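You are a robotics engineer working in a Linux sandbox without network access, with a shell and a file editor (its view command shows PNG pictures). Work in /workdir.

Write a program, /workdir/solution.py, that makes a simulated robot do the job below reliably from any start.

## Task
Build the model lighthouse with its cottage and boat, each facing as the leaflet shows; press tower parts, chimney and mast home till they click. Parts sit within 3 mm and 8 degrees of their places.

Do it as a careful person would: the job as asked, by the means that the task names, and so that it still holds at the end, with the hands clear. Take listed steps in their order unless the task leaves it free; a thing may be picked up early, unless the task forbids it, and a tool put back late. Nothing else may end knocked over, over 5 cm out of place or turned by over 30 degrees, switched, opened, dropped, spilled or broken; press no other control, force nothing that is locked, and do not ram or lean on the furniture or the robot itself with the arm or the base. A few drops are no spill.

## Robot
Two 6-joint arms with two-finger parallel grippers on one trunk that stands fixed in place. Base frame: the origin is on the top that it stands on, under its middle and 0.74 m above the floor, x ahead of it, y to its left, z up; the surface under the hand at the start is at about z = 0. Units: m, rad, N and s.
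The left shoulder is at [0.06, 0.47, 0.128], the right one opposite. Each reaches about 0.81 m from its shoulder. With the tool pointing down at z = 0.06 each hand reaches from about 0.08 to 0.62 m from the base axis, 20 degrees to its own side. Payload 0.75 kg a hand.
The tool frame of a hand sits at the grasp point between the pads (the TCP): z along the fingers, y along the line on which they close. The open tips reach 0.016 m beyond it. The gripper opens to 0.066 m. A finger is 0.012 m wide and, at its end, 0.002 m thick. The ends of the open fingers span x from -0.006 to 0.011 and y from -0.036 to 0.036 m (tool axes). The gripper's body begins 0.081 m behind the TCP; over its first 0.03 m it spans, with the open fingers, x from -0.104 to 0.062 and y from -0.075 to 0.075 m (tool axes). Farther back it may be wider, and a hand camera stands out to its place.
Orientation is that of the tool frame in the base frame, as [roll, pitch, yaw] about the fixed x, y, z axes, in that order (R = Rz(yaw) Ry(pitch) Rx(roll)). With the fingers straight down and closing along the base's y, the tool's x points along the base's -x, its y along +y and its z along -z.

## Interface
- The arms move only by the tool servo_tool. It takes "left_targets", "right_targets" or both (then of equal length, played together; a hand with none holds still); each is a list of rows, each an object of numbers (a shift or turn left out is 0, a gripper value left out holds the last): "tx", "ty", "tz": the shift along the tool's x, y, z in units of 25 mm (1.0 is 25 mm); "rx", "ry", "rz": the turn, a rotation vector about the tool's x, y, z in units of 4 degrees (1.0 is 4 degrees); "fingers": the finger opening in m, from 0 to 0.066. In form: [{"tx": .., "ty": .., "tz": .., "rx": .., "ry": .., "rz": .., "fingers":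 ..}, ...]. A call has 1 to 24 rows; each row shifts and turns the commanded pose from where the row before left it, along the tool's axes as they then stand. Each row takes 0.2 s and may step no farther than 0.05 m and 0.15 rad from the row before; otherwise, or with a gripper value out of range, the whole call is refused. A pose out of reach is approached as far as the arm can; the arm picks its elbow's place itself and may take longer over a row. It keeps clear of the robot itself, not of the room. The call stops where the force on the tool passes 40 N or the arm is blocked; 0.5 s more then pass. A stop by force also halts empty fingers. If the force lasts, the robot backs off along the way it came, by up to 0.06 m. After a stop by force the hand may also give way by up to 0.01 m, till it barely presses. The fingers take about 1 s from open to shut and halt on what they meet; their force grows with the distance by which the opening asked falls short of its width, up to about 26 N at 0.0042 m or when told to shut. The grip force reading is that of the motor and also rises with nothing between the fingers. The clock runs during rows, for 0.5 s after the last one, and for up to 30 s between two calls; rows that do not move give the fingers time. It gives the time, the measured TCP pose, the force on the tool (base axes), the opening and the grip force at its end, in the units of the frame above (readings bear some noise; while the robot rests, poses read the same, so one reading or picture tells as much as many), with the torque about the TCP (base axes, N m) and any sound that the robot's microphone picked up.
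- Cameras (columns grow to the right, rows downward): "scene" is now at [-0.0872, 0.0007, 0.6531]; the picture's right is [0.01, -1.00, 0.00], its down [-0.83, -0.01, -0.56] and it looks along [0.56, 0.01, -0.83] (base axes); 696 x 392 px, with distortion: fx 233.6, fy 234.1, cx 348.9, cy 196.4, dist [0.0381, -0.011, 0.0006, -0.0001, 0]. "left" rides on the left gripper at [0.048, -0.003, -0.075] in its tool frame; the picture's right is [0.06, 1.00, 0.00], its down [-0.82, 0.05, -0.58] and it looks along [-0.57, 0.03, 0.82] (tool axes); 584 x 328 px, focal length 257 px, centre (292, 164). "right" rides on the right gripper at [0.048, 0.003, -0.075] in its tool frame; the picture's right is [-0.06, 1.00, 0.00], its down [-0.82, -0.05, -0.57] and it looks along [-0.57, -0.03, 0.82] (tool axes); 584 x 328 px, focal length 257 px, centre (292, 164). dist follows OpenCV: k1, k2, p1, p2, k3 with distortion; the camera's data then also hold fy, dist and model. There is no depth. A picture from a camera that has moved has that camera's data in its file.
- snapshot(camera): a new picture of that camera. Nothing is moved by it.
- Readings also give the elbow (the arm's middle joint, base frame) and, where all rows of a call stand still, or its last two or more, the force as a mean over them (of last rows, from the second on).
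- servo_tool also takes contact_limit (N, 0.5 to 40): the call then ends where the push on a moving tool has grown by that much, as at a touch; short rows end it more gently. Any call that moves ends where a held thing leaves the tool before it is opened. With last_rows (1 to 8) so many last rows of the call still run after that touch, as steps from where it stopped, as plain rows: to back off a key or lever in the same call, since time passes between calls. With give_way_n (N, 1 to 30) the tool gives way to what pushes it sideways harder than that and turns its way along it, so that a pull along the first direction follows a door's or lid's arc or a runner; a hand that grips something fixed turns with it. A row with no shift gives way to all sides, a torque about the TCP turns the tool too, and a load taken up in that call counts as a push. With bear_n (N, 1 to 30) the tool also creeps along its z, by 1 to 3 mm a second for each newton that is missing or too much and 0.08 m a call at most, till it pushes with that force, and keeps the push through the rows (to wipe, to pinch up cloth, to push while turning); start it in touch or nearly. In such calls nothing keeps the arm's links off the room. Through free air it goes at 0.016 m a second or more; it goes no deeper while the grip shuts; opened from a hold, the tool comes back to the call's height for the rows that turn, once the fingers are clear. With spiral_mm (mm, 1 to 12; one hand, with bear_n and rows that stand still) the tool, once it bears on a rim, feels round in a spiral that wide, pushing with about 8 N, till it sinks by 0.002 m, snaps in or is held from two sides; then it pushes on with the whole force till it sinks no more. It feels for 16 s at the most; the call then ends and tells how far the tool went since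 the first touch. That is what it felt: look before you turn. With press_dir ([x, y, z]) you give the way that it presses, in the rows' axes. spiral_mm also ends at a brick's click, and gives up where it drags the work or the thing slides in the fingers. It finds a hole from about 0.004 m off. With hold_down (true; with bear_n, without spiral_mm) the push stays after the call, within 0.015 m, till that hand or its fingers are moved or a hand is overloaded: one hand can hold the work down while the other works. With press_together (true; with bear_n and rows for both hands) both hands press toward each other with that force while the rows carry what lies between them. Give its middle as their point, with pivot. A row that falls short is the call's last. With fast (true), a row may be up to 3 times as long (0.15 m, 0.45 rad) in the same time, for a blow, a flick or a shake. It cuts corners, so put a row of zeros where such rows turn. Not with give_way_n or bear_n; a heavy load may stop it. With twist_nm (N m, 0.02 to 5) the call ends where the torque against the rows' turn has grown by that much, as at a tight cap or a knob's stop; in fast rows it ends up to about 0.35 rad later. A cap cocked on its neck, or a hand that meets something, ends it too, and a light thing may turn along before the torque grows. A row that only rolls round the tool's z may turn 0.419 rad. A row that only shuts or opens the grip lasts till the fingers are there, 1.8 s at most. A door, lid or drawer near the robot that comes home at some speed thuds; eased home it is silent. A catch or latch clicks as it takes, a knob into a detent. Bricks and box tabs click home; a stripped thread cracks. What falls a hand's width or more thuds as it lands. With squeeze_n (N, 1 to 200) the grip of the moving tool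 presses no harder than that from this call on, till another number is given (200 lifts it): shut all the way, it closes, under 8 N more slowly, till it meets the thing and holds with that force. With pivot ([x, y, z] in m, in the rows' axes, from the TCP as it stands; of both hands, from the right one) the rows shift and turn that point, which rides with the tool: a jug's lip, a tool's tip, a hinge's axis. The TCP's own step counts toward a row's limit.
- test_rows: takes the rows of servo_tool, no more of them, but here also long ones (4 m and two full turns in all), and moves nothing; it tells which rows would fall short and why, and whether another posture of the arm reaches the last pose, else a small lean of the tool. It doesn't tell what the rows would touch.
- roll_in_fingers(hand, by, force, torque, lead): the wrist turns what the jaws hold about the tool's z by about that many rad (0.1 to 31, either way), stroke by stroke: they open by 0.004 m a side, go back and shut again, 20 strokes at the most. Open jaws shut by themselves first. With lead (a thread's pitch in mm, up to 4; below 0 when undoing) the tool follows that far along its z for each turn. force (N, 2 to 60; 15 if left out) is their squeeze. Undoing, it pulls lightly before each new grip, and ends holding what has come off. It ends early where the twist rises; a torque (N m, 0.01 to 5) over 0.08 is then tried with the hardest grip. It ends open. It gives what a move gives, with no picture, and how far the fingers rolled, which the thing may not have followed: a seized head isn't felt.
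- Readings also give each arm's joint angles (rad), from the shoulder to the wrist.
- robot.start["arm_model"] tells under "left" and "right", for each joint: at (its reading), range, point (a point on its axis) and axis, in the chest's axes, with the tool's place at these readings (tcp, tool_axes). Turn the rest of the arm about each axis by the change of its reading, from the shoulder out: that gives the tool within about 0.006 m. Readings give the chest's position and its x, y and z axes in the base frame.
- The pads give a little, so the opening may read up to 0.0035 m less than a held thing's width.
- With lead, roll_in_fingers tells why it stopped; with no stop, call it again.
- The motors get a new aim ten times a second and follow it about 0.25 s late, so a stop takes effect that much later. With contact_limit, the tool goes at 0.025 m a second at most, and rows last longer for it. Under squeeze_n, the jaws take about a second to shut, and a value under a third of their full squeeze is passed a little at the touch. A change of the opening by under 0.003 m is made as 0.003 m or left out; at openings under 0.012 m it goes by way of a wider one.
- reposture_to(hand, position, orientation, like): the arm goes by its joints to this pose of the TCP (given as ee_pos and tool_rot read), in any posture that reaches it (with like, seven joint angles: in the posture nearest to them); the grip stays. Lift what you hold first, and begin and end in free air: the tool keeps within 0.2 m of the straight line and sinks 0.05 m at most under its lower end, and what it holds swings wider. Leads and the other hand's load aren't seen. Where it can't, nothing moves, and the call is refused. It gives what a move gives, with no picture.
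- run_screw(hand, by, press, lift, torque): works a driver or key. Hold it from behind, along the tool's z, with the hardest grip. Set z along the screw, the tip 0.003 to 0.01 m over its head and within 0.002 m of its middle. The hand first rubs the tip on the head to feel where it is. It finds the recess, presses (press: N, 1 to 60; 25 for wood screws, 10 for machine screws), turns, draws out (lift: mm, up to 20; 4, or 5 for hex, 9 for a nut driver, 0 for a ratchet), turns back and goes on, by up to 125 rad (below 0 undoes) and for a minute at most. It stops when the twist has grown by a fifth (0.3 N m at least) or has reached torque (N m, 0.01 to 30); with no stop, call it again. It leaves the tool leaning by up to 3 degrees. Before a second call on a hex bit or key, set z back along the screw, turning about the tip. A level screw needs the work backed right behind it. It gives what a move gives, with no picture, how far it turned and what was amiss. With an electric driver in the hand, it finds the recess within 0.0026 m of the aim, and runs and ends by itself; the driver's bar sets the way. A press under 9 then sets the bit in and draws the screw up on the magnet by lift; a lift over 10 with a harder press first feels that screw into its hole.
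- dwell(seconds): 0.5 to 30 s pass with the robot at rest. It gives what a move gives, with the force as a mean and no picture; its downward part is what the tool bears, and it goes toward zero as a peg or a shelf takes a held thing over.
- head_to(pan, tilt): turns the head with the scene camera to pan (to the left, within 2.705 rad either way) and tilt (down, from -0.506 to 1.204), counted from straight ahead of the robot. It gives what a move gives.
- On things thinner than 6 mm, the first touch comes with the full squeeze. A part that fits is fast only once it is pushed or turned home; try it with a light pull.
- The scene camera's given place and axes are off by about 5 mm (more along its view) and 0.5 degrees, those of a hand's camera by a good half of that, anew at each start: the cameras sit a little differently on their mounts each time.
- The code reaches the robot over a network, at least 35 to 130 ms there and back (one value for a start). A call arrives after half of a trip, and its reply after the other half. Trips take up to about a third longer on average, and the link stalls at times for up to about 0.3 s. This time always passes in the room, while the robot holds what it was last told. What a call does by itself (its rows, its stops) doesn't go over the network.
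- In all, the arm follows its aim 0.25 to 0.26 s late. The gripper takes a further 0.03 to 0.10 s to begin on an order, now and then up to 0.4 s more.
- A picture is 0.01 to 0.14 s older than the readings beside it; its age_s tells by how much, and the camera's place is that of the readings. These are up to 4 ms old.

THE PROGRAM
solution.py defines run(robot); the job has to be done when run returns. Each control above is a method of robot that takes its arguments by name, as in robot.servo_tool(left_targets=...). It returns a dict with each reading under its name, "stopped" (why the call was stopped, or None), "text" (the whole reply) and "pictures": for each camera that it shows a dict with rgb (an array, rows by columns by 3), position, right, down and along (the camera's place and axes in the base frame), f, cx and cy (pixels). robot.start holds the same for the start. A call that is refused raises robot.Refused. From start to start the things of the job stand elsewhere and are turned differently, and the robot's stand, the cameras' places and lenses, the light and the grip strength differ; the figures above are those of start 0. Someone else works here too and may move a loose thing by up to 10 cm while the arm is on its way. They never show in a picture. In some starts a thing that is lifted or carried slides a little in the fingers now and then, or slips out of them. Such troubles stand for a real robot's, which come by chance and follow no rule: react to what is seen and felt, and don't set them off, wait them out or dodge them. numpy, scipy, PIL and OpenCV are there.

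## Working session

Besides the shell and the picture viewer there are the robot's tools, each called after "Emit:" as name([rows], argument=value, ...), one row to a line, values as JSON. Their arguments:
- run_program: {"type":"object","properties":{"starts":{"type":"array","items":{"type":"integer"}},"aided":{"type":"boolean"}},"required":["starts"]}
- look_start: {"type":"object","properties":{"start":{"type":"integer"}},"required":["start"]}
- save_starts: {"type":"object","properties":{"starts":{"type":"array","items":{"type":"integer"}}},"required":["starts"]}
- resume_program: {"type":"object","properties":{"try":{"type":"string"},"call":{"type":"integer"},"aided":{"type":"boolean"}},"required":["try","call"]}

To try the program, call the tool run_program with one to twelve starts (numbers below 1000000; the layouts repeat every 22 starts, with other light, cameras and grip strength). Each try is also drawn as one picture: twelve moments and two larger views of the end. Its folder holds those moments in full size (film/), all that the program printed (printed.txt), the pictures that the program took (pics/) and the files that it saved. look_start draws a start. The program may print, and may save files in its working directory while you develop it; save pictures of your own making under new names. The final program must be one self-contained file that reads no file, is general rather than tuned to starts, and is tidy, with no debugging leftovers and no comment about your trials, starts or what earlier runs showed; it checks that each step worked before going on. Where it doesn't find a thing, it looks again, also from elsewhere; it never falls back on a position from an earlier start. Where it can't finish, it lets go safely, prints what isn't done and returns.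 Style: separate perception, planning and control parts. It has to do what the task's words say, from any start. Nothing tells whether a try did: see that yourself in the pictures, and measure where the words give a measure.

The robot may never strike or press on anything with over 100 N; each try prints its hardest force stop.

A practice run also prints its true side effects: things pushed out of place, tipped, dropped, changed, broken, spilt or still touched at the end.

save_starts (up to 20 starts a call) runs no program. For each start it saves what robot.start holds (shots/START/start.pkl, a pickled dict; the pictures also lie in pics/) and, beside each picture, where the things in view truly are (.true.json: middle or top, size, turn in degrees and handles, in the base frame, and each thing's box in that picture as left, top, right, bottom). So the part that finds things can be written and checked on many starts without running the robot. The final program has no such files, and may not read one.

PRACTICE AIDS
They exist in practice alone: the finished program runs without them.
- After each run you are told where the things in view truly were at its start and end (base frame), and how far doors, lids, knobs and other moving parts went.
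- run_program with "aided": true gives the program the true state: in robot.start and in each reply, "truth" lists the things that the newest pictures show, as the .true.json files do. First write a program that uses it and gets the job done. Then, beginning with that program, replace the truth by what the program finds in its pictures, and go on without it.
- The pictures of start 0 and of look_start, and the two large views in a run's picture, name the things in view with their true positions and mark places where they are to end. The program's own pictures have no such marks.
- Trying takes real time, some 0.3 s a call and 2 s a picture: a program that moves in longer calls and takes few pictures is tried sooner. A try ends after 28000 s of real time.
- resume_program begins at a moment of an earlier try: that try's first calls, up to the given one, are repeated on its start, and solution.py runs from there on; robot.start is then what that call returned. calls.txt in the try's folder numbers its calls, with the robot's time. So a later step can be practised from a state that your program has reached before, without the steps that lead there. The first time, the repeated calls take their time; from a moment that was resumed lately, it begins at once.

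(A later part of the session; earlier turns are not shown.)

View /workdir/pics/a.png

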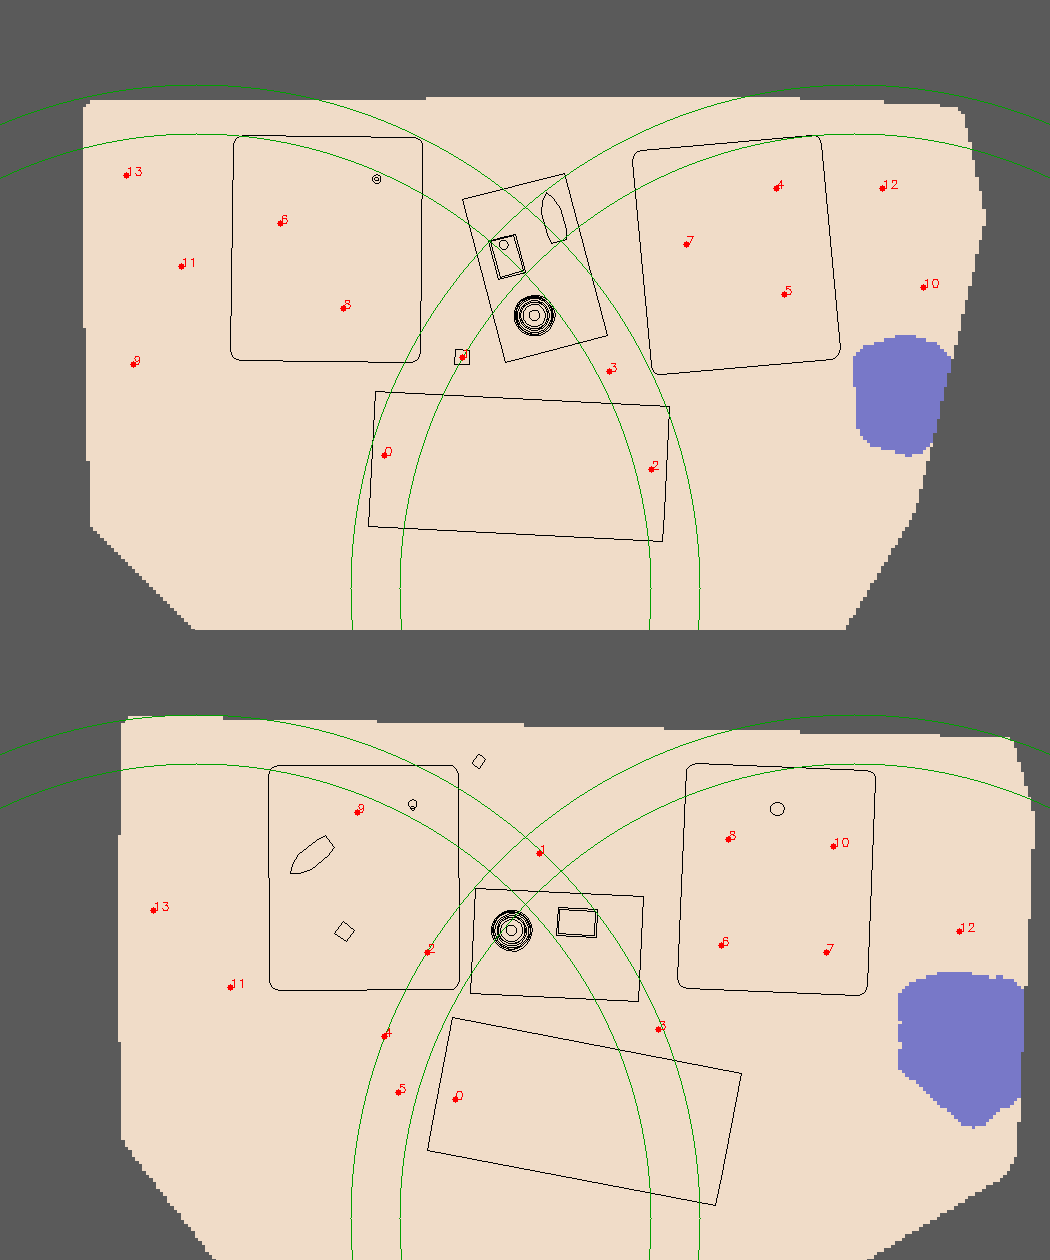

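```bash
cd /workdir && wc -l src/*.py && cat src/00_head.py src/10_frames.py src/20_shapes.py
```

```text
    31 src/00_head.py
    78 src/10_frames.py
   326 src/20_shapes.py
    67 src/30_kin.py
   321 src/40_vision.py
   156 src/50_belief.py
   244 src/55_world.py
   185 src/58_search.py
   172 src/60_room.py
   301 src/64_holds.py
   162 src/70_arm.py
   248 src/80_scout.py
   294 src/85_hands.py
   156 src/90_job.py
  2741 total
"""Builds the model lighthouse, its cottage and its boat on the island.

Geometry    frames, the shapes of the kit and the kinematics of the arms
Perception  finds things in pictures and keeps a joint estimate of things, arms and cameras
Planning    chooses grasps, regrasps, viewpoints and collision-free paths
Control     moves the soft arms accurately, picks, fits, presses and checks each part

Lengths are in metres and angles in radians, except in the shapes, which are drawn in millimetres.
"""
from collections import Counter
from contextlib import suppress
from dataclasses import dataclass, field
from functools import lru_cache

import cv2
import numpy as np
from scipy.sparse.csgraph import dijkstra
from scipy.spatial import ConvexHull
from scipy.spatial.transform import Rotation

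MM = 0.001
DEG = np.pi / 180
UP = np.array([0.0, 0.0, 1.0])


class Trouble(Exception):
    """A step did not work."""


class GiveUp(Exception):
    """The job can't be finished."""
# ======================================================================================
# Geometry: frames
# ======================================================================================

def turn(axis, angle):
    """Rotation matrices about the x (0), y (1) or z (2) axis."""
    angle = np.asarray(angle, float)
    i, j = (axis + 1) % 3, (axis + 2) % 3
    out = np.zeros(angle.shape + (3, 3))
    out[..., axis, axis] = 1
    out[..., i, i] = out[..., j, j] = np.cos(angle)
    out[..., j, i] = np.sin(angle)
    out[..., i, j] = -out[..., j, i]
    return out


def frame(position=(0, 0, 0), rotation=np.eye(3)):
    position = np.asarray(position, float)
    out = np.zeros(np.broadcast_shapes(position.shape[:-1], rotation.shape[:-2]) + (4, 4))
    out[..., :3, :3], out[..., :3, 3], out[..., 3, 3] = rotation, position, 1
    return out


def inverse(pose):
    back = np.swapaxes(pose[..., :3, :3], -1, -2)
    return frame(-(back @ pose[..., :3, 3:])[..., 0], back)


def apply(pose, points):
    return np.asarray(points, float) @ np.swapaxes(pose[..., :3, :3], -1, -2) + (
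        pose[:3, 3] if pose.ndim == 2 else pose[..., None, :3, 3])


def shifted(pose, shift):
    return frame(pose[..., :3, 3] + shift, pose[..., :3, :3])


def nudge(pose, step):
    """The pose shifted by step[:3] and turned about its own origin by the rotation vector step[3:]."""
    return frame(pose[:3, 3] + step[:3], cv2.Rodrigues(np.array(step[3:], float))[0] @ pose[:3, :3])


def difference(goal, pose):
    """The step that nudges pose to goal."""
    return np.r_[goal[:3, 3] - pose[:3, 3], Rotation.from_matrix(goal[:3, :3] @ pose[:3, :3].T).as_rotvec()]


def lever(offset):
    """Carries a small step of a rigid body over to a point of it that lies at offset."""
    x, y, z = offset
    out = np.eye(6)
    out[:3, 3:] = [[0, z, -y], [-z, 0, x], [y, -x, 0]]
    return out


def norm(vectors):
    return np.linalg.norm(vectors, axis=-1)


def unit(vectors):
    return vectors / np.maximum(norm(vectors)[..., None], 1e-12)


def heading(pose):
    return np.arctan2(pose[1, 0], pose[0, 0])


def wrap(angle):
    return (angle + np.pi) % (2 * np.pi) - np.pi


def surprise(step, covariance):
    return step @ np.linalg.solve(covariance, step)


def spread(shift, angle):
    """A 6 x 6 covariance from the standard deviations of shift and angle (numbers or triples)."""
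    return np.diag(np.r_[np.ones(3) * shift, np.ones(3) * angle] ** 2)
# ======================================================================================
# Geometry: shapes (millimetres)
# ======================================================================================

PALETTE = {    # logarithms of red / green, blue / green and brightness: their means, then their deviations
    "none": (0, 0, 4.4, 0.7, 0.6, 0.9),
    "table": (0.30, -0.37, 4.58, 0.04, 0.06, 0.25), "tray": (-0.03, 0.03, 4.57, 0.035, 0.03, 0.22),
    "white": (0.08, -0.10, 4.93, 0.05, 0.06, 0.3), "wood": (0.15, -0.19, 5.0, 0.05, 0.07, 0.3),
    "red": (1.4, -0.5, 3.6, 0.5, 0.3, 0.55), "black": (0, 0.02, 3.6, 0.07, 0.07, 0.33),
    "glass": (0, -0.02, 5.05, 0.04, 0.05, 0.17), "yellow": (0.26, -1.2, 4.4, 0.07, 0.45, 0.45),
    "brass": (0.31, -1.0, 4.2, 0.1, 0.35, 0.4), "slate": (0.02, -0.01, 4.05, 0.06, 0.05, 0.3),
    "teal": (-0.8, 0, 3.8, 0.4, 0.06, 0.35), "brown": (0.36, -0.3, 3.6, 0.12, 0.15, 0.35),
    "clay": (0.68, -0.75, 4.25, 0.12, 0.28, 0.38), "navy": (-0.07, 0.14, 3.6, 0.16, 0.13, 0.35),
    "sea": (-0.49, 0.18, 4.5, 0.14, 0.05, 0.25), "rock": (0.12, -0.17, 4.68, 0.035, 0.04, 0.2),
    "stone": (0.08, -0.09, 4.98, 0.04, 0.04, 0.2), "card": (0.07, -0.11, 4.75, 0.05, 0.07, 0.4)}
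MATERIALS = tuple(PALETTE)


def loft(rings, materials):
    """A surface through rings of equally many points, as corners, triangles and their materials."""
    count = len(rings[0])
    if isinstance(materials, str):
        materials = [materials] * (len(rings) - 1)
    a = (np.arange(len(materials))[:, None] * count + np.arange(count)).ravel()
    b = a - a % count + (a + 1) % count
    paint = np.repeat([MATERIALS.index(name) for name in materials], count)
    return np.vstack(rings), np.r_[np.c_[a, b, b + count], np.c_[a, b + count, a + count]], np.r_[paint, paint]


def level(outline, z):
    return np.c_[np.asarray(outline, float), np.full(len(outline), z)]


def lathe(profile, materials, at=(0, 0), count=36):
    angles = np.arange(count) * 2 * np.pi / count
    return loft([level(np.c_[np.cos(angles), np.sin(angles)] * radius + at, z) for radius, z in profile], materials)


def hub(ring):
    return np.tile(np.mean(ring, 0), (len(ring), 1))


def closed(rings, material):
    return loft([hub(rings[0]), *rings, hub(rings[-1])], material)


def rectangle(width, depth, at=(0, 0)):
    return np.array([(-width, -depth), (width, -depth), (width, depth), (-width, depth)]) / 2 + at


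def rounded(width, depth, radius):
    angles = (np.arange(4)[:, None] + np.linspace(0, 1, 5)) * np.pi / 2
    corners = np.array([(1, 1), (-1, 1), (-1, -1), (1, -1)])[:, None] * (width / 2 - radius, depth / 2 - radius)
    return (np.stack([np.cos(angles), np.sin(angles)], -1) * radius + corners).reshape(-1, 2)


def inset(outline, by):
    along = unit(np.roll(outline, -1, 0) - outline)
    inward = np.c_[-along[:, 1], along[:, 0]]
    mitre = inward + np.roll(inward, 1, 0)
    return outline + by * mitre / (mitre * inward).sum(1, keepdims=True)


def prism(outline, low, high, material, chamfer=0.0, drop=None):
    outline, drop = np.asarray(outline, float), chamfer if drop is None else drop
    return closed([level(outline, low), level(outline, high - drop), level(inset(outline, chamfer), high)], material)


def round_peg(radius, low, high, at=(0, 0), count=32):
    return lathe([(0, low), (radius, low), (radius, high - 2), (radius - 1, high), (0, high)], "wood", at, count)


def square_peg(width, depth, low, high, at=(0, 0)):
    return prism(rectangle(width, depth, at), low, high, "wood", 1.3, 1.9)


def pane(left, right, low, high, y, quarter=0, y_high=None):
    """A painted door or window on the wall that faces -y, turned by so many quarters."""
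    y_high = y if y_high is None else y_high
    ring = np.array([(left, y, low), (right, y, low), (right, y_high, high), (left, y_high, high)])
    ring = ring @ turn(2, quarter * np.pi / 2).T
    return loft([ring, hub(ring)], "navy")


class Mesh:
    """Triangles, and the edges among them that can show in a picture."""

    def __init__(self, pieces, soft=False, clear=False):
        self.soft = soft      # its edges are rounded, so only the silhouette is of use
        self.clear = clear    # its far edges show through it
        corners, faces, paints, offset = [], [], [], 0
        for points, triangles, paint in pieces:
            _, first, same = np.unique(np.round(points, 6) + 0.0, axis=0, return_index=True, return_inverse=True)
            corners.append(points * MM)
            faces.append(first[same.ravel()][triangles] + offset)
            paints.append(paint)
            offset += len(points)
        self.corners, faces = np.vstack(corners), np.vstack(faces)
        a, b, c = self.corners[faces.T]
        normals = np.cross(b - a, c - a)
        real = norm(normals) > 1e-12
        self.faces, self.normals, self.paint = faces[real], unit(normals[real]), np.concatenate(paints)[real]
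        self.areas = norm(normals[real]) / 2
        beside = {}
        for index, face in enumerate(self.faces):
            for pair in zip(face, np.roll(face, 1)):
                beside.setdefault((min(pair), max(pair)), []).append(index)
        sides = np.array([(faces[0], faces[-1]) for faces in beside.values()])
        flatness = (self.normals[sides[:, 0]] * self.normals[sides[:, 1]]).sum(1)
        crease = (flatness < 0.55) | (np.ptp(self.paint[sides], axis=1) > 0) | (sides[:, 0] == sides[:, 1])
        keep = crease | (flatness < 0.9999)
        self.edges, self.sides, self.crease = np.array(list(beside))[keep], sides[keep], crease[keep]
        self.turned = np.zeros(len(self.edges), bool)    # the edges that look the same however it is turned about its axis
        self.low, self.high = self.corners.min(0), self.corners.max(0)
        self.middle = (self.low + self.high) / 2
        self.radius = norm(self.corners - self.middle).max()
        self.hull = self.corners[ConvexHull(self.corners).vertices]

    def scatter(self, count):
        """Points spread evenly over the surface, with their normals and materials."""
        total = np.cumsum(self.areas)
        face = np.searchsorted(total, (np.arange(count) + 0.5) / count * total[-1])
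        shares = np.random.default_rng(0).dirichlet((1.5, 1.5, 1.5), count)
        return (self.corners[self.faces[face]] * shares[..., None]).sum(1), self.normals[face], self.paint[face]


def block(width, depth, low, high, at=(0, 0), radius=0.0, pose=np.eye(4)):
    """A collision solid: its frame, its half sizes and the radius of its upright edges."""
    middle = frame(np.array([*at, (low + high) / 2]) * MM)
    return pose @ middle, np.array([width, depth, high - low]) / 2 * MM, radius * MM


def drum(radius, low, high, at=(0, 0)):
    return block(2 * radius, 2 * radius, low, high, at, radius)


@dataclass(eq=False)
class Kind:
    """A piece of the kit: how it looks, where it goes and how it can be held."""
    name: str
    mesh: Mesh
    solids: list
    round: bool = False     # it looks the same at every turn about its axis
    on: str = None          # the piece that it goes onto
    seat: tuple = None      # its place in that piece's frame
    depth: float = 0        # how far it slides on
    clicks: bool = False
    grips: tuple = ()       # azimuth of the lean (degrees), width, point of contact, how far behind the fingertips
    fold: int = 1           # in so many turns about its axis it looks and fits the same
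    spare_grips: tuple = () # less sure ones, for places that the others don't reach
    facings: int = 1        # in so many turns about its axis only its details tell which way it faces
    rise: float = None      # how high over its seat it comes clear, if that is more than the depth
    reversible: bool = False    # both its ends are alike
    stand: str = None       # what it comes standing in
    top: tuple = None       # the opening and the height at which the fingertips press it home
    slippery: bool = False  # they slip off its top easily

    def __post_init__(self):
        self.rise, self.lathed, self.large = self.rise or self.depth, self.round or self.facings > 4, self.mesh.radius > 0.1
        if self.lathed:
            self.mesh.turned = self.mesh.paint[self.mesh.sides[:, 0]] != MATERIALS.index("navy")


ROCK = np.array([(-99.8, 65.6), (-113.7, 39.9), (-111.8, -5.2), (-95.8, -30.2), (-49.1, -33.4), (-22.2, -12.2),
                 (-21.3, -4.3), (29.7, -5.9), (69.6, 6.1), (79.6, 40.1), (61.6, 68.2), (-33.9, 66.5)])
SEA_TOP, ROCK_TOP, TRAY_FLOOR = 16, 30, 4
TOWER_AT, COTTAGE_AT, BOAT_AT = (-66, 18), (26, 34), (62, -43)


def island_kind():
    sea = rectangle(240, 150)
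    pieces = [closed([level(inset(sea, 2), 0), level(sea, 2), level(sea, SEA_TOP - 2), level(inset(sea, 2), SEA_TOP)], "sea"),
              loft([level(ROCK, SEA_TOP), level(ROCK, ROCK_TOP - 2), level(inset(ROCK, 1.4), ROCK_TOP),
                    level(ROCK * 0 + (-45, 25), ROCK_TOP)], "rock"),
              square_peg(22, 22, ROCK_TOP, 40, TOWER_AT), square_peg(36, 18, ROCK_TOP, 38, COTTAGE_AT),
              square_peg(26, 11, SEA_TOP, 23, BOAT_AT)]
    pieces += [prism(rectangle(23, 7.3, (-66, -36.3 - 7.3 * step)), SEA_TOP, 26 - 4 * step, "stone") for step in range(3)]
    return Kind("island", Mesh(pieces), [block(240, 150, 0, SEA_TOP), block(94, 100, 0, ROCK_TOP, (-67, 16), 22),
                                         block(130, 74, 0, ROCK_TOP, (15, 31), 15), block(23, 22, 0, 25, (-66, -43)),
                                         block(22, 22, 0, 40, TOWER_AT), block(36, 18, 0, 38, COTTAGE_AT),
                                         block(26, 11, 0, 23, BOAT_AT)])


def ring_kind(name, material, below, above, peg, on, seat, height=34, door=False):
    pieces = [lathe([(0, 0), (below, 0), (above, height), (0, height)], material, count=40),
              round_peg(peg, height, height + 10)]
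    if door:
        pieces.append(pane(-6.2, 6.2, 2, 25, -below - 0.1, y_high=-below + 1.4))
    grips = [(azimuth, below + above, (0, 0, height * 0.55), 13) for azimuth in (range(0, 360, 15) if door else [0])]
    return Kind(name, Mesh(pieces), [drum(below, 0, height / 2), drum((below + above) / 2, 0, height),
                                     drum(peg, 0, height + 10)], not door, on, seat, 10, True, tuple(grips),
                facings=72 if door else 1, top=(0, height + 10))


def tower_kinds():
    gallery = [lathe([(0, 0), (15.5, 0), (17.1, 9), (27, 9), (27, 20.7), (23.8, 20.7), (23.8, 14), (0, 14)], "black", count=40),
               lathe([(12, 14), (12, 20.5), (11, 22), (4, 22), (4, 14), (0, 14)], ["wood"] * 3 + ["black"] * 2)]
    beacon = [lathe([(0, 0), (1.6, 0), (3.65, 2.2), (3.65, 8.2), (7.45, 8.2), (7.45, 20.5), (4.9, 25.7), (0, 25.7)], "yellow", count=24)]
    glass = [lathe([(12, 0), (15.6, 0), (15.6, 38), (12, 38), (12, 0)], "glass", count=40)]
    dome = [lathe([(0, 0), (11, 0), (11, 6.4), (18.5, 6.4), (19, 14), (18, 16), (15, 21), (10.5, 26), (2.4, 29.6),
                   (2.4, 35), (3.8, 35.5), (1.8, 40), (0, 40)], ["red"] * 9 + ["brass"] * 3)]
    return [
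        ring_kind("foot", "white", 29, 26.6, 13.4, "island", (*TOWER_AT, ROCK_TOP), 38, door=True),
        ring_kind("wide red ring", "red", 26.2, 24, 12.1, "foot", (0, 0, 38)),
        ring_kind("wide white ring", "white", 24.1, 21.8, 10.3, "wide red ring", (0, 0, 34)),
        ring_kind("narrow red ring", "red", 21.1, 18.9, 9.2, "wide white ring", (0, 0, 34)),
        ring_kind("narrow white ring", "white", 19.1, 17.2, 7.4, "narrow red ring", (0, 0, 34)),
        Kind("gallery", Mesh(gallery), [drum(17, 0, 22), drum(27, 9, 21)], True, "narrow white ring", (0, 0, 34), 10, True,
             ((0, 54, (0, 0, 15), 8),), top=(13, 22)),
        Kind("beacon", Mesh(beacon), [drum(3, 0, 8), drum(7.5, 8, 26)], True, "gallery", (0, 0, 14.2), 6.2, False,
             ((0, 15, (0, 0, 17.5), 4),), rise=7.8, stand="holder"),
        Kind("glass", Mesh(glass, clear=True), [drum(15.6, 0, 38)], True, "gallery", (0, 0, 14), 8, True, ((0, 31, (0, 0, 25), 12),),
             rise=27, reversible=True, top=(26.5, 38), slippery=True),
        Kind("dome", Mesh(dome), [drum(11, 0, 26), drum(19, 6.4, 18), drum(4, 0, 40)], True, "glass", (0, 0, 31.6), 6.4, True,
             ((0, 38, (0, 0, 11.5), 7),), top=(14, 27.5), slippery=True)]


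def cottage_kinds():
    walls = [prism(rectangle(52, 34), 0, 27.5, "white"), square_peg(32, 16, 27.5, 35), pane(-4.4, 4.4, 0.3, 17.7, -17.1),
             pane(12, 20, 10.5, 19.2, -17.1), pane(-20, -12, 10.5, 19.2, -17.1)]
    gables = [np.array([(x, -20, 0), (x, 20, 0), (x, 20, 8.5), (x, 0, 22.7), (x, -20, 8.5)]) for x in (-28, 28)]
    stack = np.array([(10, -7, 17.7), (24, -7, 17.7), (24, 0, 22.7), (24, 7, 17.7), (10, 7, 17.7), (10, 0, 22.7)])
    roof = [closed(gables, "slate"), closed([stack, level(stack[:, :2], 28.6)], "white"), round_peg(3, 28.6, 38, (17, 0), 16)]
    chimney = [lathe([(3.5, 8), (3.5, 0), (6.3, 0), (6.3, 16), (3.5, 16), (3.5, 8)], ["black"] + ["clay"] * 3 + ["black"], count=24)]
    return [
        Kind("cottage", Mesh(walls), [block(52, 34, 0, 27.5), block(32, 16, 0, 35)], False, "island", (*COTTAGE_AT, ROCK_TOP),
             8, False, tuple((azimuth, 52 if azimuth % 180 else 34, (0, 0, 17), 11) for azimuth in (0, 90, 180, 270)), facings=2),
        Kind("roof", Mesh(roof), [block(56, 40, 0, 10), block(56, 20, 0, 20), block(14, 14, 0, 28.6, (17, 0)),
                                  drum(3, 0, 38, (17, 0))], False, "cottage", (0, 0, 27.5), 7.5, False,
             tuple((azimuth, 56, (0, 0, 11), 7) if azimuth % 180 else (azimuth, 40, (0, 0, 6), 4) for azimuth in (0, 90, 180, 270)),
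             facings=2),
        Kind("chimney", Mesh(chimney), [drum(6.3, 0, 16)], True, "roof", (17, 0, 28.6), 9.4, True, ((0, 12.6, (0, 0, 9), 4.5),),
             reversible=True, top=(0, 16))]


def boat_kinds():
    side = [(-36, 11), (-22.3, 14), (9.8, 14), (26, 8)]
    plan = np.array([(x, -y) for x, y in side] + [(36, 0)] + side[::-1])
    boat = [loft([level(plan * 0, 0), level(plan, 0), level(plan, 17.5), level(plan * (0.915, 0.86) - (0.3, 0), 17.51),
                  level(plan * 0, 17.51)], ["teal"] * 3 + ["wood"]),
            square_peg(10, 10, 17.5, 24.8, (-19, 0)), round_peg(2.6, 17.5, 27, (13, 0), 16)]
    wheelhouse = [prism(rectangle(18, 18), 0, 18.5, "yellow"), prism(rectangle(20.4, 20.4), 18.5, 20, "white")]
    wheelhouse += [pane(-5.3, 5.3, 10.2, 14.8, -9.1, quarter) for quarter in range(4)]
    mast = [lathe([(0, 0), (6, 0), (6, 16), (2.5, 16), (1.8, 58.4), (3.2, 61), (1.9, 64), (0, 64)],
                  ["brown"] * 4 + ["red"] * 3, count=20)]
    return [
        Kind("boat", Mesh(boat), [block(56, 28, 0, 17.5, (-8, 0), 5), block(30, 14, 0, 17.5, (21, 0), 7),
                                  block(10, 10, 0, 24.8, (-19, 0)), drum(2.6, 0, 27, (13, 0))], False, "island",
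             (*BOAT_AT, SEA_TOP), 7, False, ((0, 28, (-5, 0, 10), 7), (180, 28, (-5, 0, 10), 7)), facings=2,
             spare_grips=tuple((azimuth, 5.2, (13, 0, 23), 2) for azimuth in range(0, 360, 15))),
        Kind("wheelhouse", Mesh(wheelhouse), [block(19, 19, 0, 20)], False, "boat", (-19, 0, 17.5), 7.3, False,
             ((0, 20, (0, 0, 12), 6),), fold=4, spare_grips=((45, 27, (0, 0, 15), 7),)),
        Kind("mast", Mesh(mast), [drum(6, 0, 16), drum(3, 0, 64)], True, "boat", (13, 0, 17.5), 9.5, True,
             ((0, 12, (0, 0, 10), 5),), stand="peg", top=(6, 16))]


def fixture_kinds():
    tray = [loft([level(rounded(*size), z) for *size, z in [(264, 313, 14, 0), (271, 321, 14, 6), (268, 318, 12.5, 13),
                                                           (262, 312, 10, 13), (255, 305, 8, 4), (0, 0, 0, 4)]], "tray")]
    rims = [block(8, 321, 0, 13, (x, 0)) for x in (-131.5, 131.5)] + [block(271, 8, 0, 13, (0, y)) for y in (-156.5, 156.5)]
    slope = frame((0, -0.095, 0), turn(0, -30 * DEG))
    board = prism(rectangle(420, 3), 0, 305, "card")
    leaflet = [prism(rectangle(420, 193), 0, 2, "card"), (apply(slope, board[0] * MM) / MM, *board[1:])]
    leaflet += [closed([np.array([(x + side, -92, 2), (x + side, 84, 2), (x + side, 22, 200)]) for side in (-1.5, 1.5)], "card")
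                for x in (-126, 126)]
    return [Kind("tray", Mesh(tray, soft=True), [block(262, 312, 0, TRAY_FLOOR), *rims]),
            Kind("leaflet", Mesh(leaflet), [block(420, 4, 0, 305, pose=slope), block(256, 110, 0, 150, (0, 30))]),
            Kind("holder", Mesh([lathe([(0, 0), (9.6, 0), (9.6, 11), (0, 11)], "wood", count=24)]), [drum(9.6, 0, 11)], True),
            Kind("peg", Mesh([round_peg(2.6, 0, 8, count=12)]), [drum(2.6, 0, 8)], True)]


PARTS = tower_kinds() + cottage_kinds() + boat_kinds()    # in the order of the leaflet's steps
KINDS = {kind.name: kind for kind in [island_kind(), *PARTS, *fixture_kinds()]}


def stack(kind):
    """The pieces from the island up to this one."""
    return [] if kind.on is None else stack(KINDS[kind.on]) + [kind]


def lying(kind, down):
    """The pose of a piece on the ground with this direction of its own pointing down."""
    rotation = turn(1, np.arccos(np.clip(-down[2], -1, 1))) @ turn(2, -np.arctan2(down[1], down[0]))
    return frame(-UP * (kind.mesh.hull @ rotation[2]).min(), rotation)


def distinct(kind, downs, angle):
    """Those of the directions that lie at least an angle apart, allowing for the piece's symmetry."""
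    kept = []
    for down in downs:
        if kind.lathed:
            down = np.array([np.hypot(*down[:2]), 0, -abs(down[2]) if kind.reversible else down[2]])
        alike = turn(2, np.arange(kind.fold) * 2 * np.pi / kind.fold) @ down
        if not kept or (alike @ np.transpose(kept)).max() < np.cos(angle):
            kept.append(down)
    return kept


@lru_cache
def rests(kind):
    """The poses in which a piece lies firmly on level ground, upright first."""
    hull = ConvexHull(kind.mesh.hull)
    cones = kind.mesh.hull[hull.simplices] - kind.mesh.middle
    volumes = np.abs(np.linalg.det(cones))
    points = kind.mesh.hull - kind.mesh.middle - volumes @ cones.sum(1) / 4 / volumes.sum()
    rocked = turn(2, np.arange(12) * 30 * DEG) @ turn(1, 16 * DEG) @ -UP
    downs = sorted(hull.equations[:, :3], key=lambda down: (points @ down).max())
    firm = [down for down in downs
            if (points @ (rocked @ lying(kind, down)[:3, :3]).T).max(0).min() > (points @ down).max() - 0.1 * MM]
    return [lying(kind, down) for down in distinct(kind, [-UP] + firm, 25 * DEG)]


@lru_cache
def tumbles(kind):
    """Poses with every side down, as a piece has that leans on something."""
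    heights = np.linspace(-1, 1, 400)
    downs = turn(2, np.arange(400) * 2.4)[:, :, 0] * np.sqrt(1 - heights ** 2)[:, None] + np.outer(heights, UP)
    return [shifted(lying(kind, down), UP * lift) for down in distinct(kind, downs, (15 if kind.lathed else 26) * DEG)
            for lift in (0, 7 * MM)]


def finger_hulls(opening):
    """Convex clouds of points in the tool frame that enclose what a hand's camera sees of its fingers."""
    wedge = [(-2.5, 0, 16), (7.5, 0, 16), (7.5, 1.5, 16), (25, 2, -60), (25, 27, -60), (-14, 2.5, -75), (-14, 90, -75)]
    bar = [(x, y, z) for x, z in ((26, -43), (32, -50), (20, -60)) for y in (6, 30)]
    return [(np.array(cloud) * MM + (0, opening / 2, 0)) * (1, side, 1) for cloud in (wedge, bar) for side in (1, -1)]
```

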